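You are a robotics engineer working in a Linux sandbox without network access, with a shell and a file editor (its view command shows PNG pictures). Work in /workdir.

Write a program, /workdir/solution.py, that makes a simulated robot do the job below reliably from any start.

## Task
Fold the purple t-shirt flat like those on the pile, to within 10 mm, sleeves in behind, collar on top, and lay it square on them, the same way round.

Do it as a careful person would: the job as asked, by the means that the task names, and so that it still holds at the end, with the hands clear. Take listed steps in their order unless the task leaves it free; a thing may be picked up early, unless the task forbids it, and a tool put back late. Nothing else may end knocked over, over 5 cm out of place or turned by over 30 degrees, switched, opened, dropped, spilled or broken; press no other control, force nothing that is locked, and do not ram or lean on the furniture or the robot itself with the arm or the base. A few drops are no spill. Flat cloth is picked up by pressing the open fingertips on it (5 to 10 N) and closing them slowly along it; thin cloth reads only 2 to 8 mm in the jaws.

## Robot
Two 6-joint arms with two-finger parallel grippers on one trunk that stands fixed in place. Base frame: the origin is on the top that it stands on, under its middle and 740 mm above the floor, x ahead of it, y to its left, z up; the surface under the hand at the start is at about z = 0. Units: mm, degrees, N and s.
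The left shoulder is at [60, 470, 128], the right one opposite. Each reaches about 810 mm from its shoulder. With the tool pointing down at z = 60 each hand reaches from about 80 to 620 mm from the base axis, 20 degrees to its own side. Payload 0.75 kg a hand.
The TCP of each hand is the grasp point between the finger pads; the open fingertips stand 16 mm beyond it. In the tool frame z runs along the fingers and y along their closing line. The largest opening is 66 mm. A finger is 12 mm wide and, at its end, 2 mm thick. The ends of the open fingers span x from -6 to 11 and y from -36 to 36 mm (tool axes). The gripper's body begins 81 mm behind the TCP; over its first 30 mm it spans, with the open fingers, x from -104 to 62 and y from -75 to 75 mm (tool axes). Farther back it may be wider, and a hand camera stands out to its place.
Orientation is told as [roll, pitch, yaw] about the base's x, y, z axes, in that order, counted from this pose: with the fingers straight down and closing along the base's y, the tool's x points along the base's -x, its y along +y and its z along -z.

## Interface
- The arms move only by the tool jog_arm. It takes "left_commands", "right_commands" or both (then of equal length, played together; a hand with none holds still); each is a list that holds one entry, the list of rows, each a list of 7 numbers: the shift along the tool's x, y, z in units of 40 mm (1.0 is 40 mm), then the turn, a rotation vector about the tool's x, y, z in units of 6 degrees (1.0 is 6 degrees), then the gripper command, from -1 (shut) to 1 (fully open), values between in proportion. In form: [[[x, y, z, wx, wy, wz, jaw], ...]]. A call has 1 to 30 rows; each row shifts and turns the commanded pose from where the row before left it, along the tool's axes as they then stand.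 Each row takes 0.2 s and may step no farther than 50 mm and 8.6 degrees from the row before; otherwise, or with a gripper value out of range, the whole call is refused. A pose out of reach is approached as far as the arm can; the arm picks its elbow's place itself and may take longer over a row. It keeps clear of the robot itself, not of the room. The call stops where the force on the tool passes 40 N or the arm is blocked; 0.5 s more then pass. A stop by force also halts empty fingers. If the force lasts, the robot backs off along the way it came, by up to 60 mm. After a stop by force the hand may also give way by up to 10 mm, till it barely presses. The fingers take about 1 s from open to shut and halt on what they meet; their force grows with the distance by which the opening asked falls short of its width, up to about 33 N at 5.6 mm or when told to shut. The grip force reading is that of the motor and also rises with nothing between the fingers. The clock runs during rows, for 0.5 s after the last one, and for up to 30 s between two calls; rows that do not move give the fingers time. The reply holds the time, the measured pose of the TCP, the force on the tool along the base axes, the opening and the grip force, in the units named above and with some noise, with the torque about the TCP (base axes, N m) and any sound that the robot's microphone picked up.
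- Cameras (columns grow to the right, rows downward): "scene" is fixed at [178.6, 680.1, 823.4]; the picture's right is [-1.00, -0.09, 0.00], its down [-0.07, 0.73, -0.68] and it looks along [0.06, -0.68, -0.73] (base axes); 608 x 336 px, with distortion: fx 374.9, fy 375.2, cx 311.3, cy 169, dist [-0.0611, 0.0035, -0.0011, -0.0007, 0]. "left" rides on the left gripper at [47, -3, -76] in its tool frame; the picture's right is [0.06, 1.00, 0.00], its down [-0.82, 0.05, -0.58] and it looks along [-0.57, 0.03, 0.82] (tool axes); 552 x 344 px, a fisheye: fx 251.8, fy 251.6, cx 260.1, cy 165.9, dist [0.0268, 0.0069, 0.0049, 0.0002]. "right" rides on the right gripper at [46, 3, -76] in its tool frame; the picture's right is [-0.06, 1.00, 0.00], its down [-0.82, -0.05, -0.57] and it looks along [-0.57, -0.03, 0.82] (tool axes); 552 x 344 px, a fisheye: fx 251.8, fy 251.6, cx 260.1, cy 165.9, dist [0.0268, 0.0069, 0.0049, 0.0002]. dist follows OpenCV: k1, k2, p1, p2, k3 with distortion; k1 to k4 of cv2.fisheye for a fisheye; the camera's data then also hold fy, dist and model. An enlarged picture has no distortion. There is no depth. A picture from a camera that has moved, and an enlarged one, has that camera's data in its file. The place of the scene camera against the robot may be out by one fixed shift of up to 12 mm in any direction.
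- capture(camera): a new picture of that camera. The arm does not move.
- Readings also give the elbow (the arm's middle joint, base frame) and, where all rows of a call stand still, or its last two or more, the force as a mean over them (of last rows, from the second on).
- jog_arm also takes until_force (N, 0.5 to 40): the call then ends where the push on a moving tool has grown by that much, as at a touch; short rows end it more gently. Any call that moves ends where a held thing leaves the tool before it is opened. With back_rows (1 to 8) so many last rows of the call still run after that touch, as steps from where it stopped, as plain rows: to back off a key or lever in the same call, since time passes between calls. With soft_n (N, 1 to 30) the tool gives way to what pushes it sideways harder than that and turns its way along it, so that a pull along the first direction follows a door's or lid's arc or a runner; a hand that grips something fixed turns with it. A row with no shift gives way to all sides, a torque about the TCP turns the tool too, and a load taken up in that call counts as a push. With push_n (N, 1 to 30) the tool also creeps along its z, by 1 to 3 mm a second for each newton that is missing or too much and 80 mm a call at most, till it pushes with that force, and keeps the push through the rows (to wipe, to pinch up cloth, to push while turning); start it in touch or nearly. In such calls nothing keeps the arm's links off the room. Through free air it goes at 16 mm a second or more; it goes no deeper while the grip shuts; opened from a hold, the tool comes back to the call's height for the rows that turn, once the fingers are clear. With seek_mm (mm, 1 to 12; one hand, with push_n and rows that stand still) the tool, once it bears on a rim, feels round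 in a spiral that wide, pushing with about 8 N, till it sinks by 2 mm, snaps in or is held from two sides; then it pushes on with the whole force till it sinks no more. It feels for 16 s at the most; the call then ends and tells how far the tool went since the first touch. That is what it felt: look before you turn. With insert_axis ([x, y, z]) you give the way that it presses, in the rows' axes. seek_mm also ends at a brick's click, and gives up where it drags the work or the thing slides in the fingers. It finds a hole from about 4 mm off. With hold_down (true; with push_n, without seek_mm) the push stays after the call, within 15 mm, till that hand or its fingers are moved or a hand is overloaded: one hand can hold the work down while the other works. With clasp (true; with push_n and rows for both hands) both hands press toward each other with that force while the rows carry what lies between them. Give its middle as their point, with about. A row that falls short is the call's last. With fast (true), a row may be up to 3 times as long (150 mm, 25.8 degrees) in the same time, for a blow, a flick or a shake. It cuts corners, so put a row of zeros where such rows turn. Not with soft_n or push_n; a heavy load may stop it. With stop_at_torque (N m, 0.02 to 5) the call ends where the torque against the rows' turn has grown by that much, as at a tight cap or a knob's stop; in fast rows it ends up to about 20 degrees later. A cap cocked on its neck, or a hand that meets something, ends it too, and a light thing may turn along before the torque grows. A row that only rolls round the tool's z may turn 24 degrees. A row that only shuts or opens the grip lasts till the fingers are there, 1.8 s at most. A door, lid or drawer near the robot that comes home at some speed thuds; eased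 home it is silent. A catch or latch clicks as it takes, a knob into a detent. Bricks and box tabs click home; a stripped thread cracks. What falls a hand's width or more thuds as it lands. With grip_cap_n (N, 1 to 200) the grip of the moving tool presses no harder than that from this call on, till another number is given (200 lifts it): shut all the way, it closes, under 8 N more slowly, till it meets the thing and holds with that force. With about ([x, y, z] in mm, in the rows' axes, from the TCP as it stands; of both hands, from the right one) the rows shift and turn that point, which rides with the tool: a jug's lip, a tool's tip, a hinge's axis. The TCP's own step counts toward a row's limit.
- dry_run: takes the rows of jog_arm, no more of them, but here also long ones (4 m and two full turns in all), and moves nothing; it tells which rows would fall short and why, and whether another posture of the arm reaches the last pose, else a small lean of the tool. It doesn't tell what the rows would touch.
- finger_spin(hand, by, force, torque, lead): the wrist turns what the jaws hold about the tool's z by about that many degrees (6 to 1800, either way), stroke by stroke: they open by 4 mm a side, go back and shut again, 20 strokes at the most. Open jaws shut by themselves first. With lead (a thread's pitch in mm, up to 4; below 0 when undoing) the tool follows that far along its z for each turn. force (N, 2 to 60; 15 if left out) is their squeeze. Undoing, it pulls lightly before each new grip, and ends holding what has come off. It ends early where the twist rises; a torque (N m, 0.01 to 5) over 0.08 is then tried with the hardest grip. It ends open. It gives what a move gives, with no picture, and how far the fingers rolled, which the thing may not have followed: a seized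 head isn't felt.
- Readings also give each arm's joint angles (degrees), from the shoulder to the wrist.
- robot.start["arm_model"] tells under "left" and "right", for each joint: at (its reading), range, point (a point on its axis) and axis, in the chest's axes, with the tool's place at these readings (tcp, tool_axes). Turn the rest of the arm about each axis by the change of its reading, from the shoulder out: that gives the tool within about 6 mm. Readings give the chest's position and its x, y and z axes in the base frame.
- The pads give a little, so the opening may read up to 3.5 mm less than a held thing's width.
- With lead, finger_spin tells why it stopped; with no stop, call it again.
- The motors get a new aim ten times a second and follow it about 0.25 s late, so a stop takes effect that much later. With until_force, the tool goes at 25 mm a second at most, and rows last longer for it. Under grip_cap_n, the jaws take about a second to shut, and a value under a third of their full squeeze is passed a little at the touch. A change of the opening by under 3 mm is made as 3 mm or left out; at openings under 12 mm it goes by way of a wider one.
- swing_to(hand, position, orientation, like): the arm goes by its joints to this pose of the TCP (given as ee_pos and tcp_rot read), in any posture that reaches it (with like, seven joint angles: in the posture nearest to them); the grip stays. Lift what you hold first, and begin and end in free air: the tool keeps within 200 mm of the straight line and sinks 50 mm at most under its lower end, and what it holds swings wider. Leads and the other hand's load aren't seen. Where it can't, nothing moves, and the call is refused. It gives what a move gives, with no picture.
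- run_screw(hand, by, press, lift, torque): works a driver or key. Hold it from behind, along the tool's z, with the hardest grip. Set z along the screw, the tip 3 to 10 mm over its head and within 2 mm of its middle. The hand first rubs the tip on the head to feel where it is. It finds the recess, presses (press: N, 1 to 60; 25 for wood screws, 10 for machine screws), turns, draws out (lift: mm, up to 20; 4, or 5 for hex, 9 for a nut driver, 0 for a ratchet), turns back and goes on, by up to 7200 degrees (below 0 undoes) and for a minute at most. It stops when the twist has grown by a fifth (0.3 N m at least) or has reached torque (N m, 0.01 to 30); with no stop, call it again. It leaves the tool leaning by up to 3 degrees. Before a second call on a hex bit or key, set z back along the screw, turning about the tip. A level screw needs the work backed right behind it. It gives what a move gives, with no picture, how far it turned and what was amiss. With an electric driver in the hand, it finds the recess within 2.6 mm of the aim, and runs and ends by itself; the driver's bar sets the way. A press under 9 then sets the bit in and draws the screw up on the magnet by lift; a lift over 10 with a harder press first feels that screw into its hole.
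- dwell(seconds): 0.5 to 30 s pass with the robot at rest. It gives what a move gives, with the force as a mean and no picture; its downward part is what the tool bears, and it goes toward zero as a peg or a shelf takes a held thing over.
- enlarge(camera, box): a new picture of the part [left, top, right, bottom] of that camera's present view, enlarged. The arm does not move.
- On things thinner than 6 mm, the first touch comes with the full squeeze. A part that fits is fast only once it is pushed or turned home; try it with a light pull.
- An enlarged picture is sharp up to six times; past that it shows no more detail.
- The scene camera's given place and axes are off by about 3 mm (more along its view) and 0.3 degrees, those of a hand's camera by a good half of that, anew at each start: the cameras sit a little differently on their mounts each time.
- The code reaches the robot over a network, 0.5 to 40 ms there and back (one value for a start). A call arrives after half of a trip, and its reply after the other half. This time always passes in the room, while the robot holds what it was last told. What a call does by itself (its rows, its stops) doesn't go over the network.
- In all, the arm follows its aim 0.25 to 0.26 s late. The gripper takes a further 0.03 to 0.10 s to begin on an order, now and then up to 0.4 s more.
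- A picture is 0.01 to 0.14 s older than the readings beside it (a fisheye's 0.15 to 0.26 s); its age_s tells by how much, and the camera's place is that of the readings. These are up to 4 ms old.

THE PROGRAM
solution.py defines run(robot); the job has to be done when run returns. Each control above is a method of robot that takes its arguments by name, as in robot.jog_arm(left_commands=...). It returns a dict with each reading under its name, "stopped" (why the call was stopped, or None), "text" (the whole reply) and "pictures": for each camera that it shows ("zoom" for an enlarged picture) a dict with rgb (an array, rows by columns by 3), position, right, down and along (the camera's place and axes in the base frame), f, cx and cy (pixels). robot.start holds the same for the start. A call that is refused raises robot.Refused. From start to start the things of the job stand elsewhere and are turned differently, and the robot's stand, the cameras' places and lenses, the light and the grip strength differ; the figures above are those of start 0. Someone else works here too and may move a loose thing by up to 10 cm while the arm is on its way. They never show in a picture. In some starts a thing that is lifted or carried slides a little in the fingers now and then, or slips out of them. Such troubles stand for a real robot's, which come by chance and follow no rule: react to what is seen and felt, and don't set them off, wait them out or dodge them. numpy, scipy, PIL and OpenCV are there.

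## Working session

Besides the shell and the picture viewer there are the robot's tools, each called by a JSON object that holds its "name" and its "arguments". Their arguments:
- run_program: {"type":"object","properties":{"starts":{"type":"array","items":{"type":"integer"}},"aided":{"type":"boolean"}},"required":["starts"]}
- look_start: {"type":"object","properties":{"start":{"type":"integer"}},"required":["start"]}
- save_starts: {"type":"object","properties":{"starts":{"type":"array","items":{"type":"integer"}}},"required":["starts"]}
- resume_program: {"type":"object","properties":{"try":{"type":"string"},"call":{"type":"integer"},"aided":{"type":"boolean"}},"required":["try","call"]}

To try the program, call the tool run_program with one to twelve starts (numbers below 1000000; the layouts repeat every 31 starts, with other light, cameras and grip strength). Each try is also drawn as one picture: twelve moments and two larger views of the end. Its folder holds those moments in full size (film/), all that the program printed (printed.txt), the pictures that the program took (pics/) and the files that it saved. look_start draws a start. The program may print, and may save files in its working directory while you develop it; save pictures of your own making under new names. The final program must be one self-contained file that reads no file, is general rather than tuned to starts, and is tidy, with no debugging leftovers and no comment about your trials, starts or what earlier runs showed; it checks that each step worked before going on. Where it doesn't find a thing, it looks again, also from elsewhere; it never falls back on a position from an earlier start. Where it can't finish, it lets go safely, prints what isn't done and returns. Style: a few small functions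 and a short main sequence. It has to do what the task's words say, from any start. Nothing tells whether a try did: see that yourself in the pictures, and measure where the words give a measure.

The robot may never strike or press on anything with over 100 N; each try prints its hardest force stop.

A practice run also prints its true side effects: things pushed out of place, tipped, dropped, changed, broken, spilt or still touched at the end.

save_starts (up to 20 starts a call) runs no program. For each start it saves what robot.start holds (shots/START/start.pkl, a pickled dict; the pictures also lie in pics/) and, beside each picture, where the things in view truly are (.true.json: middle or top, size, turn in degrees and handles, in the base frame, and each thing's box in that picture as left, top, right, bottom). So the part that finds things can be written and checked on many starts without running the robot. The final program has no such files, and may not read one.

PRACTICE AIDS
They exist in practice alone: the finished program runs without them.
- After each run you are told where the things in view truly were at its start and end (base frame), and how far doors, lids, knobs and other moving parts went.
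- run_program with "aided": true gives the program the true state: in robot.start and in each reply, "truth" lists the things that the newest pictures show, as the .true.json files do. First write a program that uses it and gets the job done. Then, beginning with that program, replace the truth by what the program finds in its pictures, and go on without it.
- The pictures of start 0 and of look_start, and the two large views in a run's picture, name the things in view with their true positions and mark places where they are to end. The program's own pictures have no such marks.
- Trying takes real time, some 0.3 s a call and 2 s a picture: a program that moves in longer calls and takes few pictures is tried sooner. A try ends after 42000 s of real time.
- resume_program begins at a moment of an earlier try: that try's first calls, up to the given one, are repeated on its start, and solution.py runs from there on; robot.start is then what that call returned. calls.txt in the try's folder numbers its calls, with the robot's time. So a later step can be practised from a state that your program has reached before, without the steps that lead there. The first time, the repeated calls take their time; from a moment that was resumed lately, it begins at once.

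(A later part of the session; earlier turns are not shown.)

View /tmp/a.png

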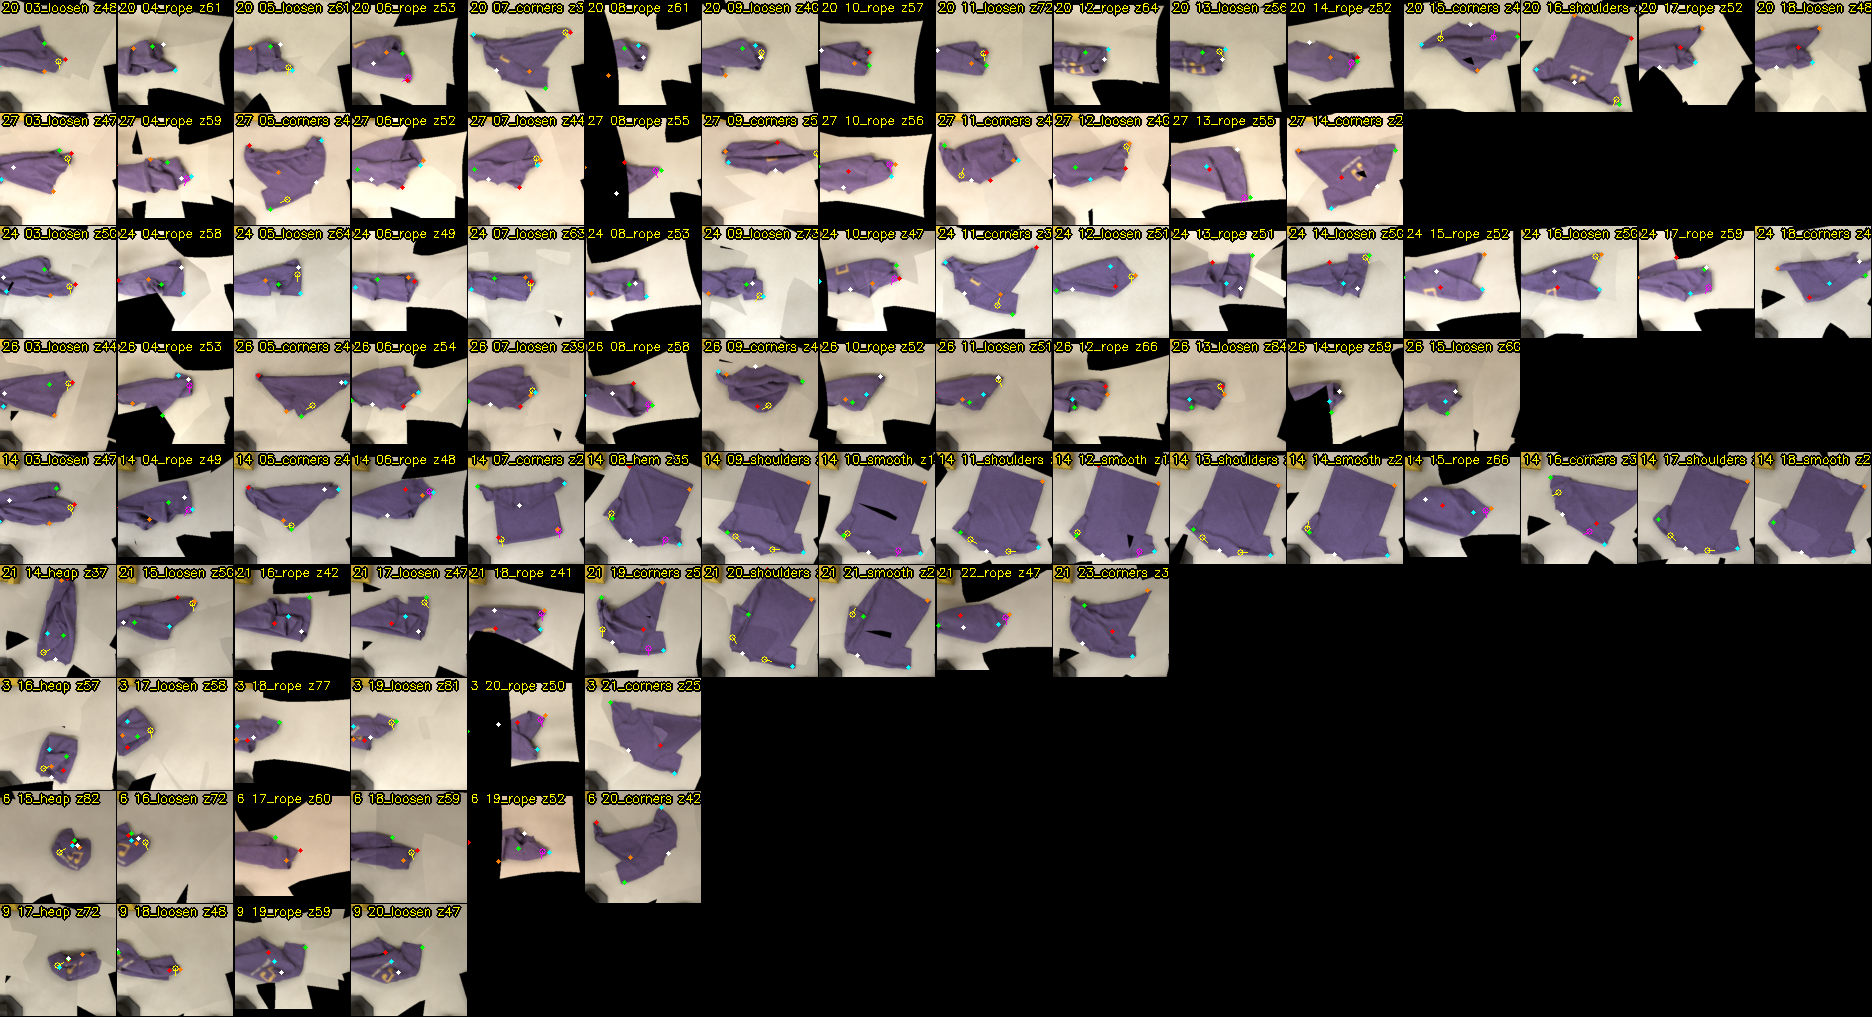

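```bash
cd /workdir/src; wc -l core.py hands.py job7.py dbg.py; cat build.sh; cat core.py
```

```text
  512 core.py
  187 hands.py
  435 job7.py
   80 dbg.py
 1214 total
#!/bin/bash
cd /workdir/src; cat core.py "$@" dbg.py > /workdir/solution.py
"""Unfolds a crumpled t-shirt, folds it like those on the pile and lays it on them."""
from dataclasses import dataclass

import cv2
import numpy as np
from scipy import ndimage
from scipy.optimize import least_squares
from scipy.spatial import cKDTree
from scipy.spatial.transform import Rotation

HANDS = ("left", "right")
SIDE = {"left": 1, "right": -1}
SHOULDER = {"left": np.array([60.0, 470, 128]), "right": np.array([60.0, -470, 128])}
JOINT_LOW = np.array([-165, -98, 30, -100, 14, -165])
JOINT_HIGH = np.array([165, 65, 170, 100, 120, 165])
HAND_RIM = np.array([[x, s * y, -97] for x, y in ((-104, 0), (-104, 45), (0, 75), (62, 45), (62, 0))
                     for s in (-1, 1)], float)
FAR_LIMIT = 590
OPEN = 66
CELL = 2.0


class Trouble(Exception):
    """A step did not work."""


class Missed(Trouble):
    """A pinch caught nothing."""


# ---------------------------------------------------------------- geometry

def rot(axes, *angles):
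    """Turns about moving axes in degrees, as matrices; the angles may be arrays."""
    result = np.eye(3)
    for axis, angle in zip(axes, angles):
        cross = np.cross(np.eye(3), np.eye(3)["XYZ".index(axis)])
        angle = np.radians(angle)[..., None, None]
        result = result @ (np.eye(3) + np.sin(angle) * cross + (1 - np.cos(angle)) * (cross @ cross))
    return result


def norm(v):
    return np.linalg.norm(v, axis=-1)


def bearing(v):
    return np.degrees(np.arctan2(v[..., 1], v[..., 0]))


def toward(angle):
    return np.stack([np.cos(np.radians(angle)), np.sin(np.radians(angle))], -1)


def wrap(angle, period=360):
    return (angle + period / 2) % period - period / 2


def at_height(xy, z):
    return np.concatenate([xy, np.broadcast_to(z, np.shape(xy)[:-1])[..., None]], -1)


def grid(*axes):
    return np.stack(np.meshgrid(*axes, indexing="ij"), -1).reshape(-1, len(axes)).astype(float)


@dataclass
class Frame:
    """A garment's place on the table: u runs across it to the right, v along it toward the collar."""
    origin: np.ndarray
    angle: float

    def world(self, uv):
        return self.origin + np.asarray(uv) @ toward(np.array([self.angle - 90, self.angle]))

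    def local(self, xy):
        return (xy - self.origin) @ toward(np.array([self.angle - 90, self.angle])).T


def forward(hand, joints):
    """Fingertip position and tool axes at these joint angles."""
    q = np.moveaxis(joints, -1, 0)
    upper, fore = rot("ZY", q[0], q[1]), rot("ZY", q[0], q[1] + q[2] - 90)
    axes = fore @ rot("XYX", *q[3:]) @ rot("Y", 90)
    return SHOULDER[hand] + upper @ [60, 0, 300] + 300 * fore[..., 0] + 216 * axes[..., 2], axes


def inverse(hand, tip, axes):
    """Joint angles for a fingertip pose; a stretched arm where it is out of reach."""
    wrist = tip - 216 * axes[..., 2] - SHOULDER[hand]
    span = norm(wrist)
    rise = np.degrees(np.arcsin(wrist[..., 2] / span))
    upper, fore = (np.degrees(np.arccos(np.clip((a * a + span ** 2 - b * b) / (2 * a * span), -1, 1)))
                   for a, b in ((305.94, 300), (300, 305.94)))
    rest = np.swapaxes(rot("ZY", bearing(wrist), fore - rise), -1, -2) @ axes @ rot("Y", -90)
    arm = np.stack([bearing(wrist), 78.69 - rise - upper, 11.31 + upper + fore], -1)
    return np.concatenate([arm, Rotation.from_matrix(rest).as_euler("XYX", degrees=True)], -1)


def hand_axes(heading, tilt):
    """Tool axes with the jaws closing across `heading`, the fingers tilted along the vectors `tilt`."""
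    swing = Rotation.from_rotvec(at_height(tilt[..., ::-1] * [1, -1], 0), degrees=True).as_matrix()
    return swing @ rot("Z", heading) @ np.diag([-1.0, 1, -1])


# ---------------------------------------------------------------- arms

class Arms:
    """Moves both arms along joint paths, allowing for the offsets of their joint readings."""

    def __init__(self, robot):
        self.robot, self.reply = robot, robot.start
        self.offset = {hand: np.zeros(6) for hand in HANDS}
        self.command = {hand: self.read(hand) for hand in HANDS}
        self.opening = {hand: OPEN for hand in HANDS}
        self.queue, self.holding = [], set()
        self.pile, self.pile_size, self.pile_top = None, None, 0.0

    def read(self, hand):
        axes = rot("ZYX", *self.reply[hand + "_tcp_rot"][::-1]) @ np.diag([-1.0, 1, -1])
        return inverse(hand, self.reply[hand + "_ee_pos"] + 16 * axes[:, 2], axes)

    def tip(self, hand):
        return forward(hand, self.read(hand) + self.offset[hand])[0]

    def aim(self, hand):
        """Joint angles at the end of all that is planned."""
        return (self.queue[-1][0] if self.queue else self.command)[hand] + self.offset[hand]

    def holds(self, hand):
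        return self.reply[hand + "_finger_gap"] > 0.8

    def over_pile(self, points, margin):
        return (abs(self.pile.local(points[..., :2])) < self.pile_size / 2 + margin).all(-1)

    def strain(self, hand, tip, axes, partner=None, room=0):
        """Joint angles for candidate poses, and how far each breaks a joint limit or a clearance."""
        joints = inverse(hand, tip, axes)
        wrist = tip - 216 * axes[:, :, 2]
        cost = abs(joints - np.clip(joints, JOINT_LOW, JOINT_HIGH)).sum(1)
        cost += np.maximum(0, norm(wrist - SHOULDER[hand]) - 598)
        rim = np.asarray(tip)[..., None, :] + HAND_RIM @ np.swapaxes(axes, 1, 2)
        floor = 15 + (self.pile_top * self.over_pile(rim, 15) if self.pile else 0)
        gaps = [rim[..., 2] - floor, FAR_LIMIT - rim[..., 0]]
        elbow, foot = SHOULDER[hand] + rot("ZY", joints[:, 0], joints[:, 1]) @ [60, 0, 300], SHOULDER[hand] - [0, 0, 105]
        forearm, fingers = np.linspace(wrist, elbow, 4, axis=1), (wrist + 208 * axes[:, :, 2])[:, None]
        for part, to_foot, to_mast in ((rim, 143, 52), (fingers, 160, 85), (forearm, 180, 106)):
            gaps.append(norm(part - foot) - to_foot)
            gaps.append(np.hypot(part[..., 0] + 0.42 * np.maximum(0, part[..., 2] - 100), part[..., 1]) - to_mast - room)
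        if partner is not None:
            for part, size in ((rim, 20), (wrist[:, None], 65)):
                gaps.append((part - (tip + partner) / 2) @ (tip - partner) / norm(tip - partner) - size)
        return joints, cost + sum(np.maximum(0, -gap.min(1)) for gap in gaps)

    def plan(self, paths=None, opening=None, step=48.0, rows=1):
        """Queues rows along joint paths {hand: [joints, ...]}, while the jaws go evenly to `opening`."""
        joints, jaws = self.queue[-1] if self.queue else (self.command, self.opening)
        count = max(map(len, paths.values())) if paths else 1
        fine, cost = {}, np.full(count * 12, 1e-6)
        for hand in HANDS:
            path = [np.clip(q, JOINT_LOW, JOINT_HIGH) - self.offset[hand] for q in (paths or {}).get(hand, [])]
            path = np.array([joints[hand], *path])
            fine[hand] = ndimage.map_coordinates(
                path, grid(np.linspace(0, len(path) - 1, len(cost) + 1), range(6)).T, order=1,
                mode="nearest").reshape(-1, 6)
            tips, axes = forward(hand, fine[hand])
            turns = Rotation.from_matrix(np.swapaxes(axes[:-1], 1, 2) @ axes[1:]).magnitude()
            cost = np.max([cost, norm(np.diff(tips - 16 * axes[..., 2], axis=0)) / step, np.degrees(turns) / 8.2], 0)
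        total = np.concatenate([[0], np.cumsum(cost)])
        rows = max(rows, int(np.ceil(total[-1])))
        for part in np.arange(1, rows + 1) / rows:
            self.queue.append((
                {h: np.array([np.interp(part * total[-1], total, q) for q in fine[h].T]) for h in HANDS},
                {h: jaws[h] + part * ((opening or {}).get(h, jaws[h]) - jaws[h]) for h in HANDS}))

    def rows(self, hand, states):
        tips, axes = forward(hand, np.array([self.command[hand]] + [joints[hand] for joints, _ in states]))
        shift = np.einsum("nij,ni->nj", axes[:-1], np.diff(tips - 16 * axes[..., 2], axis=0))
        turn = Rotation.from_matrix(np.swapaxes(axes[:-1], 1, 2) @ axes[1:]).as_rotvec(degrees=True)
        jaws = np.clip([2 * opening[hand] / OPEN - 1 for _, opening in states], -1, 1)
        return np.column_stack([shift / 40, turn / 6, jaws]).tolist()

    def play(self):
        """Runs the queued rows; raises Trouble where the robot ends them early."""
        queue, self.queue = self.queue, []
        for first in range(0, len(queue), 30):
            states = queue[first:first + 30]
            moving = [h for h in HANDS if any(norm(q[h] - self.command[h]) > 1e-6 or jaws[h] != self.opening[h]
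                                              for q, jaws in states)] or HANDS
            self.reply = self.robot.jog_arm(**{hand + "_commands": [self.rows(hand, states)] for hand in moving})
            self.command, self.opening = states[-1]
            if self.reply["stopped"] or "out of reach" in self.reply["text"]:
                self.command = {h: self.read(h) if h in moving else self.command[h] for h in HANDS}
                raise Trouble(self.reply["stopped"] or "a pose was out of reach")

    def others_away(self, paths):
        """These paths, and for each other empty hand one to its resting place."""
        return {h: [np.array([10 * SIDE[h], -25, 100, 0, 100, 0])] for h in HANDS if h not in self.holding} | paths


# ---------------------------------------------------------------- cameras

@dataclass
class Picture:
    hand: str
    joints: np.ndarray
    rgb: np.ndarray


class Eyes:
    """The two hand cameras: choosing views, calibrating the joint offsets, mapping the table."""

    def __init__(self, arms):
        self.arms, self.lens, self.mount = arms, {}, {}
        self.random = np.random.default_rng(0)
        for hand in HANDS:
            self.lens[hand] = lens = arms.robot.start["pictures"][hand]
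            tip, axes = forward(hand, arms.read(hand))
            self.mount[hand] = (axes.T @ (lens["position"] - tip),
                                axes.T @ np.column_stack([lens["right"], lens["down"], lens["along"]]))

    def camera(self, hand, joints):
        tip, axes = forward(hand, joints)
        return tip + axes @ self.mount[hand][0], axes @ self.mount[hand][1]

    def project(self, hand, joints, points, margin=0):
        """Pixels of points, and how well each is seen from above (0 where the fingers hide it)."""
        lens, (place, axes) = self.lens[hand], self.camera(hand, joints)
        sight = points - place[..., None, :]
        local = sight @ axes
        off_axis = norm(local[..., :2]) + 1e-9
        angle = np.arctan2(off_axis, local[..., 2])
        radius = angle * np.polyval([*lens["dist"][::-1], 1], angle ** 2)
        shift = local[..., :2] * (radius / off_axis)[..., None] * [lens["f"], lens["fy"]]
        pixels = shift + [lens["cx"], lens["cy"]]
        across, down = abs(shift[..., 0]), shift[..., 1]
        clear = ((down < 0.28 * np.clip(across - 90, 0, 130) - 66 - margin)
                 | (across < 0.24 * np.maximum(0, down + 35) + 68 - margin))
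        clear &= (norm(shift) < 255 - margin) & (abs(pixels[..., 1] - 171.5) < 169 - margin)
        return pixels, clear * (-sight[..., 2] / norm(sight)).clip(0) ** 2 / norm(sight)

    def views(self, hand, target, heights, count=3000, slant=0.45):
        """Random safe joint angles at which the hand's camera looks toward `target`."""
        draw = lambda low, high: self.random.uniform(low, high, count)
        place, turn = self.mount[hand]
        spread = slant * heights[1] + max(0, norm(target[:2] - SHOULDER[hand][:2]) - 500)
        camera = target + at_height(toward(draw(0, 360)) * draw(0, spread)[:, None], draw(*heights))
        sight = target - camera
        axes = rot("ZYZ", bearing(sight), np.degrees(np.arccos(sight[:, 2] / norm(sight))), draw(-180, 180))
        axes = axes @ rot("XY", draw(-32, 30), draw(-25, 25)) @ turn.T
        tips = camera - axes @ place
        joints, cost = self.arms.strain(hand, tips, axes, room=55)
        return joints[(cost == 0) & (tips[:, 2] > self.arms.pile_top + 110) & (joints[:, 2] > 38) & (joints[:, 2] < 135)]

    def take(self, hand, views):
        """Pictures from these views, with the other arm out of the way."""
        pictures = []
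        for joints in sorted(views, key=lambda q: q[5] * np.sign(views[0][5] - self.arms.aim(hand)[5])):
            self.arms.plan(self.arms.others_away({hand: [joints]}), {hand: OPEN})
            self.arms.plan(rows=2)
            try:
                self.arms.play()
            except (Trouble, self.arms.robot.Refused) as trouble:
                print("A view was left out:", trouble)
                continue
            rgb = self.arms.robot.capture(camera=hand)["pictures"][hand]["rgb"]
            pictures.append(Picture(hand, self.arms.read(hand), rgb))
        return pictures

    def cover(self, hand, points, heights, most=4):
        """Pictures that together show `points` from as nearly above as the arm allows."""
        views = self.views(hand, points.mean(0), heights)
        quality = self.project(hand, views, points, margin=6)[1]
        quality = np.sqrt(quality / quality.max())
        quality[quality < 0.5 * quality.max(0)] = 0
        chosen, have = [], np.zeros(len(points))
        while len(chosen) < most and (not chosen or (have[quality.max(0) > 0] == 0).any()):
            travel = abs(views - (chosen[-1] if chosen else self.arms.aim(hand))).max(1)
            best = np.argmax(np.maximum(quality - have, 0).sum(1) * (1 - travel / 1500))
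            chosen.append(views[best])
            have = np.maximum(have, quality[best])
        return self.take(hand, chosen)

    def view_from(self, hand, points, place):
        """The joint angles that show the most of `points` with the camera nearest to `place`."""
        views = self.views(hand, points.mean(0), (260, 430), 6000, 0.9)
        hidden = (self.project(hand, views, points, margin=6)[1] == 0).mean(1)
        return views[np.argmin(norm((self.camera(hand, views)[0] - place) * [1, 1, 0.4]) + 1000 * hidden)]

    def chart(self, pictures, low, high, height):
        """The pictures laid on the level plane at `height`, without what the pile hides there."""
        shape = ((np.asarray(high) - low) / CELL).astype(int)
        points = at_height(low + CELL * grid(range(shape[0]), range(shape[1])), height)
        rgb, best = np.zeros((*shape, 3), np.uint8), np.zeros(shape)
        for picture in pictures:
            joints = picture.joints + self.arms.offset[picture.hand]
            pixels, quality = self.project(picture.hand, joints, points)
            if self.arms.pile and height < self.arms.pile_top / 2:
                camera = self.camera(picture.hand, joints)[0]
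                for part in np.linspace(0, self.arms.pile_top / camera[2], 4):
                    quality[self.arms.over_pile(points + part * (camera - points), 9)] = 0
            better = quality.reshape(shape) > best
            laid = cv2.remap(picture.rgb, pixels.reshape(*shape, 2).astype(np.float32), None, cv2.INTER_LINEAR)
            rgb[better], best[better] = laid[better], quality.reshape(shape)[better]
        return Chart(np.asarray(low), rgb, best > 0)

    def sight_print(self, hand, mark):
        """Joint angles and pixels of the print's marks, from a variety of wrist postures."""
        views = self.views(hand, mark, (260, 540), 12000)
        ring = mark + at_height(85 * toward(np.arange(0, 360, 45)), 0)
        pixels, quality = self.project(hand, views, ring, margin=12)
        good = quality.min(1) > 0.45 * quality.min(1).max()
        views, traits = views[good], np.column_stack([views[good], pixels[good].mean(1) / 3])
        chosen = [0]
        while len(chosen) < 10:
            chosen.append(np.argmax(cKDTree(traits[chosen]).query(traits)[0]))
        return self.sightings(self.take(hand, views[chosen]), mark)

    def sightings(self, pictures, mark):
        found = [(picture, self.chart([picture], mark[:2] - 200, mark[:2] + 200, mark[2]).marks()) for picture in pictures]
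        return [(p.joints, self.project(p.hand, p.joints + self.arms.offset[p.hand], at_height(marks, mark[2]))[0])
                for p, marks in found if marks is not None]

    def find_print(self, pictures, mark):
        """The three marks of the print near `mark`, in space, from one hand's pictures; or None."""
        hand, sightings = pictures[0].hand, self.sightings(pictures, mark)
        if len(sightings) < 2:
            return None
        joints, pixels = map(np.array, zip(*sightings))
        misfit = lambda x: (self.project(hand, joints + self.arms.offset[hand], x.reshape(3, 3))[0] - pixels).ravel()
        return least_squares(misfit, np.tile(mark, 3), loss="soft_l1").x.reshape(3, 3)

    def section(self, pictures, middle, height):
        """The points round `middle` on the level plane at `height` that all pictures show as cloth."""
        charts = [self.chart([picture], middle - 220, middle + 220, height) for picture in pictures]
        inside = np.all([chart.cloth | ~chart.seen for chart in charts], 0) & np.any([chart.seen for chart in charts], 0)
        return charts[0].xy[largest(ndimage.binary_opening(ndimage.binary_fill_holes(inside)))]

    def calibrate(self, mark):
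        """Fits joint offsets and camera mounts to views of the print near `mark`; gives its height."""
        sightings = {hand: [] for hand in HANDS}
        for hand in HANDS * 3:
            if len(sightings[hand]) < 7:
                sightings[hand] += self.sight_print(hand, mark)
        if min(map(len, sightings.values())) < 5:
            raise Trouble("the print on the pile was not seen often enough")
        spread = np.tile([1.2, 0.5, 0.5, 4, 4, 4, 0.2, 0.2, 0.2, 1, 1, 1], 2)
        mounts = dict(self.mount)

        def misfit(x):
            errors = []
            for hand, values in zip(HANDS, (x[9:] * spread).reshape(2, 12)):
                self.arms.offset[hand] = values[:6]
                self.mount[hand] = mounts[hand][0] + values[9:], mounts[hand][1] @ rot("XYZ", *values[6:9])
                joints, pixels = map(np.array, zip(*sightings[hand]))
                errors += [self.project(hand, joints + values[:6], x[:9].reshape(3, 3))[0] - pixels]
            return np.append(np.concatenate(errors) / 0.6, x[9:])

        rough = least_squares(misfit, np.append(np.tile(mark, 3), np.zeros(24)))
        fit = least_squares(misfit, rough.x, loss="soft_l1")
        if np.percentile(abs(misfit(fit.x)[:-24]), 85) > 3.5:
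            self.arms.offset, self.mount = {hand: np.zeros(6) for hand in HANDS}, mounts
            raise Trouble("the views of the pile do not agree")
        print("CAL", list(map(len, sightings.values())), np.percentile(abs(fit.fun[:-24]), 85).round(2), fit.x[:9], self.arms.offset)  # DBG
        return fit.x[:9].reshape(3, 3).mean(0)


@dataclass
class Chart:
    """A top view of the table; rows run along x, columns along y."""
    corner: np.ndarray
    rgb: np.ndarray
    seen: np.ndarray

    def __post_init__(self):
        red, green, blue = np.moveaxis(cv2.GaussianBlur(self.rgb.astype(np.float32), (0, 0), 0.7), -1, 0)
        total = red + green + blue + 20
        self.green = green
        self.purple = self.seen & (blue - green > 0.04 * total) & (red - green > 0.02 * total)
        self.cloth = ndimage.binary_fill_holes(self.purple)
        self.yellow = self.seen & self.cloth & (green - blue > 0.07 * total)
        self.xy = self.corner + CELL * np.stack(np.indices(self.seen.shape), -1)

    def at(self, layer, points):
        cells = np.moveaxis(points - self.corner, -1, 0) / CELL
        return ndimage.map_coordinates(layer.astype(np.float32), cells, order=0)

    def note(self):
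        """Middle of the largest yellow print on purple cloth, or None."""
        spot = self.yellow & largest(ndimage.binary_dilation(self.yellow, iterations=4))
        return self.xy[spot].mean(0) if spot.sum() > 80 else None

    def marks(self):
        """The note's middle and a point in the left and the right half of the lettering, or None."""
        note = self.note()
        if note is None:
            return None
        top = ndimage.binary_fill_holes(ndimage.binary_closing(self.purple, iterations=6))
        top = ndimage.binary_erosion(top, iterations=2) & (norm(self.xy - note) < 125)
        ink = top * np.maximum(0, self.green / np.median(self.green[top]) - 1.4)
        yellow = ndimage.binary_propagation(self.yellow & (ink > 0), mask=ink > 0.1)
        white = largest(ndimage.binary_dilation((ink > 0.3) & ~yellow, iterations=5)) & ~yellow & (ink > 0)
        if min(yellow.sum(), white.sum()) < 80 or not self.seen[ndimage.binary_dilation(yellow | white)].all():
            return None
        note, middle = (np.average(self.xy[part], 0, ink[part]) for part in (yellow, white))
        variance, axes = np.linalg.eigh(np.cov(self.xy[white].T, aweights=ink[white]))
        half = axes[:, 1] * np.sqrt(variance[1]) * np.sign(np.linalg.det([axes[:, 1], note - middle]))
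        return np.array([note, middle - half, middle + half]) if variance[0] < 64 and 33 < norm(half) < 48 else None


def largest(mask):
    labels, _ = ndimage.label(mask)
    return labels == 1 + np.argmax(np.bincount(labels.ravel(), minlength=2)[1:])


# ---------------------------------------------------------------- the shirt

HALF_PATTERN = np.array([[157, 0], [157, 255], [195, 240], [247, 322], [157, 380], [62, 418], [53, 435], [22, 425]], float)
PATTERN = np.concatenate([HALF_PATTERN, HALF_PATTERN[::-1] * [-1, 1]])


def trace(polygon, spacing):
    """Evenly spaced points round a counter-clockwise polygon, and the bearings of its outward normals."""
    closed = np.vstack([polygon, polygon[:1]])
    along = np.concatenate([[0], np.cumsum(norm(np.diff(closed, axis=0)))])
    points = np.column_stack([np.interp(np.arange(0, along[-1], spacing), along, c) for c in closed.T])
    return points, bearing(np.roll(points, -1, 0) - np.roll(points, 1, 0)) - 90


OUTLINE, OUTLINE_NORMALS = trace(PATTERN, 6)
NECK = OUTLINE[:, 1] > 412
SHOULDERS = (OUTLINE[:, 1] > 385) & ~NECK
HEM = OUTLINE[:, 1] < 1
SIDES = (OUTLINE[:, 1] < 220) & ~HEM
SLEEVES = abs(OUTLINE[:, 0]) > 175


def shape_terms(uv):
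    """The terms by which the pattern may shift, shear and bend at these places."""
    u, v = np.moveaxis((np.asarray(uv) - [0, 220]) / 200, -1, 0)
    return np.stack([np.ones_like(u), u, v, u * v, v * v], -1)


class Shirt:
    """The shirt as one chart shows it: its edge, and the place where its pattern fits that best."""

    def __init__(self, chart, before=None):
        self.chart, self.mask, self.drawn_from = chart, largest(ndimage.binary_opening(chart.cloth)), None
        self.area = self.mask.sum() * CELL ** 2
        if self.area < 8000:
            raise Trouble("the shirt is not in view")
        self.points = chart.xy[self.mask]
        contour = cv2.findContours(self.mask.astype(np.uint8), cv2.RETR_EXTERNAL, cv2.CHAIN_APPROX_NONE)[0][0]
        edge = ndimage.gaussian_filter1d(chart.corner + CELL * contour[:, 0, ::-1], 1.2, axis=0, mode="wrap")
        self.edge, self.normals = trace(edge, 4)
        self.tree = cKDTree(self.edge)
        if before:
            self.frame, self.warp, self.fits = self.refine(before.frame, before.warp, 4)
        else:
            self.frame, self.warp, self.fits = max(map(self.refine, self.guesses()), key=lambda fit: fit[2] @ (1 + NECK))

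    def guesses(self):
        peaks = []
        for angle in range(0, 360, 3):
            own, seen = np.nonzero(abs(wrap(OUTLINE_NORMALS[:, None] + angle - 90 - self.normals)) < 20)
            origins = self.edge[seen] - Frame(np.zeros(2), angle).world(OUTLINE)[own]
            votes, *bins = np.histogram2d(*origins.T, [np.arange(-900, 1300, 8)] * 2, weights=1.0 + NECK[own])
            votes = cv2.GaussianBlur(votes, (3, 3), 0.8)
            cell = np.unravel_index(votes.argmax(), votes.shape)
            peaks.append((votes.max(), Frame(bins[0][list(cell)] + 4.0, angle)))
        return [frame for _, frame in sorted(peaks, key=lambda peak: -peak[0])[:12]]

    def match(self, frame, warp, reach):
        """Which points of the pattern lie within reach of the edge, the edge's normals there and how far off it is."""
        points = frame.world(OUTLINE) + shape_terms(OUTLINE) @ warp
        distance, near = self.tree.query(points)
        fits = (distance < reach) & (abs(wrap(OUTLINE_NORMALS + frame.angle - 90 - self.normals[near])) < 35)
        normals = toward(self.normals[near][fits])
        return fits, normals, ((self.edge[near] - points)[fits] * normals).sum(1)

    def refine(self, frame, rest=np.zeros((5, 2)), firmness=1):
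        """Draws the pattern onto the edge, letting it give a little; tells which of its points get there."""
        warp, stiffness = rest, firmness * np.diag(np.repeat([0.02, 0.4, 0.4, 1.2, 1.2], 2))
        for reach in (14, 18, 18, 18, 16, 14, 12, 10, 8, 8):
            fits, normals, errors = self.match(frame, warp, reach)
            slope = (shape_terms(OUTLINE[fits])[:, :, None] * normals[:, None]).reshape(-1, 10)
            errors += slope @ (warp - rest).ravel()
            warp = rest + np.linalg.solve(slope.T @ slope + stiffness, slope.T @ errors).reshape(5, 2)
        return frame, warp, fits

    def place(self, uv):
        """Where these places of the pattern lie on the table."""
        return self.frame.world(uv) + shape_terms(uv) @ self.warp

    def course(self, start, end):
        return bearing(self.place(end) - self.place(start))

    def covered(self, us, vs):
        """Those of these places of the pattern on which cloth lies."""
        places = grid(us, vs)
        places = places[self.chart.at(self.mask, self.place(places)) > 0]
        if len(places) == 0:
            raise Trouble("the shirt is not where it lay")
        return places

    def fit(self, part, side=0):
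        """The share of that part of the pattern (on that side) which lies on the edge."""
        return self.fits[part & (OUTLINE[:, 0] * side >= 0)].mean()

    def face_up(self):
        chest = norm(self.chart.xy[self.chart.yellow & self.mask] - self.place([0, 318])) < 55
        return chest.sum() > 100
```

```bash
cd /workdir/src; cat hands.py; cat dbg.py
```

```text
# ---------------------------------------------------------------- handling cloth

@dataclass
class Move:
    """One hand pinches at `grip`, closing along the bearing `line`, and follows `path`.

    The rows of the path are x, y, z and the turn about the upright. With `anchored`, one finger
    stays at `grip` and the other comes to it from along `line`.
    """
    grip: np.ndarray
    line: float
    path: np.ndarray
    opening: float = 42
    anchored: bool = True
    slack: float = 0.3
    lean: tuple = (0, 0)
    level: float = 0


def spaced(path):
    """The path without its first point, cut into short steps; its fourth column is an angle."""
    path = np.array(path, float)
    counts = np.ceil(norm(np.diff(path[:, :4], axis=0) * [1, 1, 1, 4]) / 70 + 1e-6).astype(int)
    return np.concatenate([np.linspace(a, b, n + 1)[1:] for a, b, n in zip(path, path[1:], counts)])


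class Hands:
    """Pinches cloth, carries it and lets it go."""
    PINCHES = grid(range(-60, 61, 6), range(-42, 49, 3), (-8, 0, 8))
    CARRIES = grid((-60, -25, 0, 25, 60), range(-104, 105, 8), range(-104, 105, 8))

    def __init__(self, arms):
        self.arms, self.heading = arms, {}

    def pinch_pose(self, hand, move, heading, partner):
        """The best heading near `heading` and its tool axes for this pinch, and what they cost."""
        turn, tilt, cant = self.PINCHES.T
        axes = hand_axes(heading + turn, tilt[:, None] * toward(heading + turn) + cant[:, None] * toward(heading + turn + 90))
        cost = abs(turn) / move.slack + 0.7 * abs(tilt) + 3 * abs(cant)
        middle = move.grip + move.anchored * move.opening / 2 * toward(move.line)
        cost += 1000 * (move.level < self.arms.pile_top / 2 and self.arms.over_pile(middle, move.opening / 2 + 10))
        for point in (at_height(move.grip, move.level - 7), at_height(middle, move.level + 35)):
            joints, strain = self.arms.strain(hand, point, axes, None if partner is None else point + partner)
            cost += 20 * strain + np.maximum(0, 45 - joints[:, 2]) + 0.03 * abs(joints[:, 5])
        best = cost.argmin()
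        return heading + turn[best], axes[best], cost[best]

    def trail(self, hand, joints, heading, path, lean=(0, 0), partners=None):
        """Joint angles along a path, as upright (or at last as leaning) as the arm allows, and their cost."""
        turn, tilt = self.CARRIES[:, 0], self.CARRIES[:, 1:]
        trail, total = [joints], 0
        for index, point in enumerate(path):
            axes = hand_axes(heading + point[3] + turn, tilt)
            options, strain = self.arms.strain(hand, point[:3], axes, None if partners is None else partners[index, :3])
            cost = norm(tilt - np.multiply(lean, (index + 1) / len(path))) + 2 * abs(turn) + 20 * strain
            cost += np.maximum(0, 45 - options[:, 2])
            travel = norm(options - trail[-1])
            jump = 5 * np.maximum(0, travel - 65)
            best = np.argmin(cost + jump + 0.004 * travel ** 2)
            total += cost[best] / len(path) + 20 * strain[best] + jump[best] + 0.0004 * travel[best] ** 2
            trail.append(options[best])
        return trail[1:], total

    def prepare(self, moves):
        """For each hand the pinch (middle, tool axes), the path's joint angles and its first heading; and the cost of all."""
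        plans, total = {}, 0
        for hand, move in moves.items():
            other = next((moves[h] for h in moves if h != hand), None)
            options = []
            for side in (-90, 90):
                heading, axes, cost = self.pinch_pose(hand, move, move.line + side, other and at_height(other.grip - move.grip, 0))
                middle = move.grip + move.anchored * move.opening / 2 * toward(heading - side)
                trail, more = self.trail(hand, inverse(hand, at_height(move.grip, move.level), axes), move.line + side,
                                         move.path, move.lean, other and other.path)
                options.append((cost + more, middle, axes, trail, move.line + side))
            cost, *plans[hand] = min(options, key=lambda option: option[0])
            total += cost
        return plans, total

    def touch(self, choices):
        """Sets the open fingertips on the cloth for the cheapest of these sets of moves {hand: Move}.

        Gives those moves, their plans, and for each hand a function from a place to joint angles that press there.
        """
        (plans, cost), moves = min(((self.prepare(moves), moves) for moves in choices), key=lambda option: option[0][1])
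        print("touch", round(cost), {h: (m.grip.round(), round(m.line), np.round(m.path[-1]), plans[h][2][-1].round()) for h, m in moves.items()})  # DBG
        if cost > 900:
            raise Trouble("the cloth is out of reach")
        arms = self.arms
        pose = lambda hand, xy, z: inverse(hand, at_height(xy, z), plans[hand][1])
        hover = {h: pose(h, plans[h][0], moves[h].level + 35) for h in moves}
        centre = np.mean([move.grip for move in moves.values()], 0)
        apart = {h: 60 * (moves[h].grip - centre) / (1 + norm(moves[h].grip - centre)) for h in moves}
        arms.plan(arms.others_away({h: [self.shifted(h, hover[h], [*apart[h], 110])] for h in moves}),
                  {h: moves[h].opening for h in moves})
        arms.plan({h: [self.shifted(h, hover[h], [0, 0, 50])] for h in moves})
        arms.plan({h: [hover[h]] for h in moves}, step=30)
        arms.play()
        lag = {h: arms.command[h] - arms.read(h) for h in moves}
        arms.plan({h: [pose(h, plans[h][0], moves[h].level + 3) + lag[h]] for h in moves}, step=12)
        try:
            arms.play()
        except Trouble as trouble:
            print("The cloth is thick here:", trouble)
        print("lag", {h: (arms.tip(h) - at_height(plans[h][0], moves[h].level + 3)).round(1) for h in moves})  # DBG
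        depth = {h: max(moves[h].level, arms.tip(h)[2] - 6) - norm(moves[h].grip - SHOULDER[h][:2]) / 70 for h in moves}
        return moves, plans, lambda hand, xy, ease=0: pose(hand, xy, depth[hand] + ease) + lag[hand]

    def pinch(self, *choices):
        """Takes hold for the cheapest of these sets of moves {hand: Move}; gives it and its joint paths."""
        arms = self.arms
        moves, plans, pressing = self.touch(choices)
        arms.plan({h: [pressing(h, plans[h][0])] for h in moves})
        anchored = any(move.anchored for move in moves.values())
        arms.plan({h: [pressing(h, moves[h].grip)] for h in moves}, dict.fromkeys(moves, 0), rows=6 if anchored else 1)
        arms.plan(rows=1)
        try:
            arms.play()
        except Trouble as trouble:
            print("The cloth is thick here:", trouble)
            arms.plan(opening=dict.fromkeys(moves, 0))
            arms.play()
        snap("pinch", *moves)  # DBG
        arms.holding |= set(moves)
        self.heading |= {h: plans[h][3] for h in moves}
        if not all(map(arms.holds, moves)):
            raise Missed("the pinch caught nothing")
        return moves, {h: plans[h][2] for h in moves}

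    def slide(self, hand, start, end, ease=2):
        """Presses the open fingertips on the cloth at `start` and draws it along the table to `end`."""
        move = Move(start, bearing(end - start) + 90, np.array([[*end, 40, 0]]), opening=60, anchored=False)
        pressing = self.touch([{hand: move}])[2]
        for point in (start, end):
            self.arms.plan({hand: [pressing(hand, point, ease)]}, step=15)
        self.arms.plan(rows=1)
        self.rise([hand])

    def carry(self, *choices):
        """Makes the cheapest of these sets of moves {hand: Move}; gives the one that it made."""
        moves, trails = self.pinch(*choices)
        self.run(trails, {h: moves[h].path for h in moves})
        return moves

    def follow(self, paths, step=48, lean=(0, 0)):
        """Carries what is held on along these paths {hand: rows of x, y, z, turn}."""
        partner = lambda hand: next((paths[h] for h in paths if h != hand), None)
        self.run({h: self.trail(h, self.arms.aim(h), self.heading[h], paths[h], lean, partner(h))[0] for h in paths}, paths, step)

    def run(self, trails, paths, step=48):
        self.heading |= {h: self.heading[h] + paths[h][-1][3] for h in paths}
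        self.arms.plan(trails, step=step)
        self.arms.play()
        self.check()

    def check(self):
        if not all(self.arms.holds(hand) for hand in self.arms.holding):
            raise Trouble("the cloth is not in the jaws")

    def shifted(self, hand, joints, shift):
        """Joint angles with the fingertips shifted, leaning otherwise only where the arm needs it."""
        tip, axes = forward(hand, joints)
        same, strain = self.arms.strain(hand, tip + shift, axes[None])
        if strain[0] == 0:
            return same[0]
        lean = np.degrees(np.arccos(min(1, -axes[2, 2]))) * toward(bearing(axes[:, 2]))
        heading = bearing((hand_axes(0, lean).T @ axes)[:, 1] * [-1, 1, 1]) - 90
        return self.trail(hand, joints, heading, [np.append(tip + shift, 0)], lean)[0][0]

    def release(self, direction, stroke=0, exact=False):
        """Opens the jaws toward that bearing, strokes the cloth flat by that much and rises."""
        arms = self.arms
        hands, arms.holding = sorted(arms.holding), set()
        snap("held", *hands)  # DBG
        if exact:
            arms.plan({h: [arms.aim(h) + arms.command[h] - arms.read(h)] for h in hands}, rows=2)
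        for shift, rows in ((13, 3), (1 + stroke, 1)):
            arms.plan({h: [self.shifted(h, arms.aim(h), at_height(shift * toward(direction), 0))] for h in hands},
                      dict.fromkeys(hands, 30), step=20, rows=rows)
        self.rise(hands)

    def rise(self, hands):
        for height in (45, 80):
            self.arms.plan({h: [self.shifted(h, self.arms.aim(h), [0, 0, height])] for h in hands})
        self.arms.play()

# ================================================================ development only
import sys as _sys, os as _os, time as _time, pickle as _pickle, traceback as _tb
np.set_printoptions(precision=1, suppress=True, linewidth=200)
class Spy:
    def __init__(s, robot):
        s.robot, s.start, s.Refused = robot, robot.start, robot.Refused
        s.n, s.t, s.truth, s.charts, s.arms = 0, robot.start['time'], robot.start.get('truth'), 0, None
    def thing(s, name):
        c = [t for t in s.truth or [] if name in t['name']]
        return max(c, key=lambda t: t['centre'][2]) if c else None
    def __getattr__(s, name):
        def call(**k):
            t = _time.time(); r = getattr(s.robot, name)(**k); s.n += 1
            if r.get('truth'):
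                new = {x['name'] for x in r['truth']}
                s.truth = r['truth'] + [x for x in s.truth or [] if x['name'] not in new]
            if name == 'jog_arm':
                who = '<'.join(f.name for f in _tb.extract_stack()[-3:-7:-1] if f.name not in ('run', 'job'))
                msg = f"#{s.n} {who} t={r['time']:.1f} dt={r['time']-s.t:.1f} real={_time.time()-t:.0f}"
                for h in HANDS:
                    if h + '_commands' in k:
                        msg += f" | {h[0]} p={np.round(r[h+'_ee_pos']).astype(int).tolist()} F={np.round(r[h+'_wrist_force']).astype(int).tolist()} gap={r[h+'_finger_gap']}"
                extra = [l for l in r['text'].split('\n') if not l.startswith(('left_', 'right_', 'time', 'chest', 'stops so far', 'left joints', 'right joints'))]
                print(msg, *extra, flush=True); s.t = r['time']
            return r
        return call
SPY = None
def show(chart, name, marks=(), lines=()):
    SPY.charts += 1
    name = f'{SPY.charts:02d}_{name}'
    sh = SPY.thing('choir')
    _pickle.dump(dict(corner=chart.corner, rgb=chart.rgb, seen=chart.seen, truth=sh, pile=SPY.thing('folded'), call=SPY.n,
                      marks=[np.array(m) for m in marks], lines=[np.array(l) for l in lines]), open(f'c{name}.pkl', 'wb'))
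    print(f'== chart {name} after call {SPY.n}', {k: np.round(v, 2).tolist() for k, v in (sh or {}).items() if k in ('own_corners', 'neck', 'lies_open', 'top_z', 'centre')}, flush=True)
def start_no(): return int(_os.getcwd().split('start')[-1].split('_')[0])
def run(robot):
    global SPY
    out = _sys.stdout; _sys.stdout = open('log.txt', 'w', buffering=1); SPY = Spy(robot); print(_time.ctime())
    try: job(SPY)
    except Exception: _tb.print_exc(file=_sys.stdout)
    print('END', _time.ctime()); _sys.stdout = out
def save(j):
    d = {k: v for k, v in j.__dict__.items() if k not in ('arms', 'eyes', 'hands')}
    a = {k: v for k, v in j.arms.__dict__.items() if k not in ('robot', 'reply')}
    conv = lambda x: {k: (('F', v.origin, v.angle) if isinstance(v, Frame) else v) for k, v in x.items()}
    _pickle.dump((conv(d), conv(a), j.eyes.mount), open(f's{SPY.n}.state', 'wb'))
def restore(j, path):
    d, a, j.eyes.mount = _pickle.load(open(path, 'rb'))
    conv = lambda x: {k: (Frame(*v[1:]) if isinstance(v, tuple) and v[0] == 'F' else v) for k, v in x.items()}
    j.__dict__.update(conv(d)); j.arms.__dict__.update(conv(a))
def snap(tag, *cams):
    for c in cams:
        SPY.capture(camera=c); print(f'   snap {tag} {c} {SPY.n}')
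def side_views(j, middle, level, tag):
    hand = 'right' if middle[1] < 0 else 'left'; rng = np.random.default_rng(1); place, turn = j.eyes.mount[hand]; n = 6000
    target = np.append(middle, level); az = rng.uniform(0, 360, n)
    cam = target + at_height(toward(az) * rng.uniform(230, 300, n)[:, None], rng.uniform(60, 130, n)); sight = target - cam
    axes = rot("ZYZ", bearing(sight), np.degrees(np.arccos(sight[:, 2] / norm(sight))), rng.uniform(-180, 180, n)) @ rot("X", np.full(n, -24.0)) @ turn.T
    tips = cam - axes @ place; q, cost = j.arms.strain(hand, tips, axes, room=30)
    ok = (cost == 0) & (tips[:, 2] > level + 45) & (q[:, 2] > 38) & (q[:, 2] < 150) & ((axes @ turn)[:, 2, 1] < -0.7)
    if not ok.any(): return
    q, az = q[ok], az[ok]; first = np.argmin(abs(q[:, 3]) + abs(q[:, 5])); second = np.argmax(np.minimum(abs(wrap(az - az[first])), 80) - 0.1 * abs(q[:, 3]))
    for k in (first, second):
        up = j.hands.shifted(hand, q[k], [0, 0, 130])
        try:
            j.arms.plan(j.arms.others_away({hand: [up]}), {hand: OPEN}); j.arms.plan({hand: [q[k]]}); j.arms.plan(rows=2); j.arms.play()
            snap(tag, hand); j.arms.plan({hand: [up]})
        except Exception as e: print('side view', e)
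    j.arms.play()
T0 = _time.time()
def clock(minutes):
    if _time.time() - T0 > 60 * minutes: raise TimeoutError('time cap')
def peek(point):
    c = SPY.start['pictures']['scene']; d = np.asarray(point) - c['position']; z = d @ c['along']
    u, v = c['cx'] + c['f'] * (d @ c['right']) / z, c['cy'] + c['f'] * (d @ c['down']) / z
    box = [int(np.clip(x, 0, m)) for x, m in zip((u - 85, v - 60, u + 85, v + 60), (607, 335, 607, 335))]
    try: SPY.enlarge(camera='scene', box=box); print(f'   snap peek zoom {SPY.n}')
    except Exception as e: print('peek', e)
    snap('peek', 'left', 'right')
```

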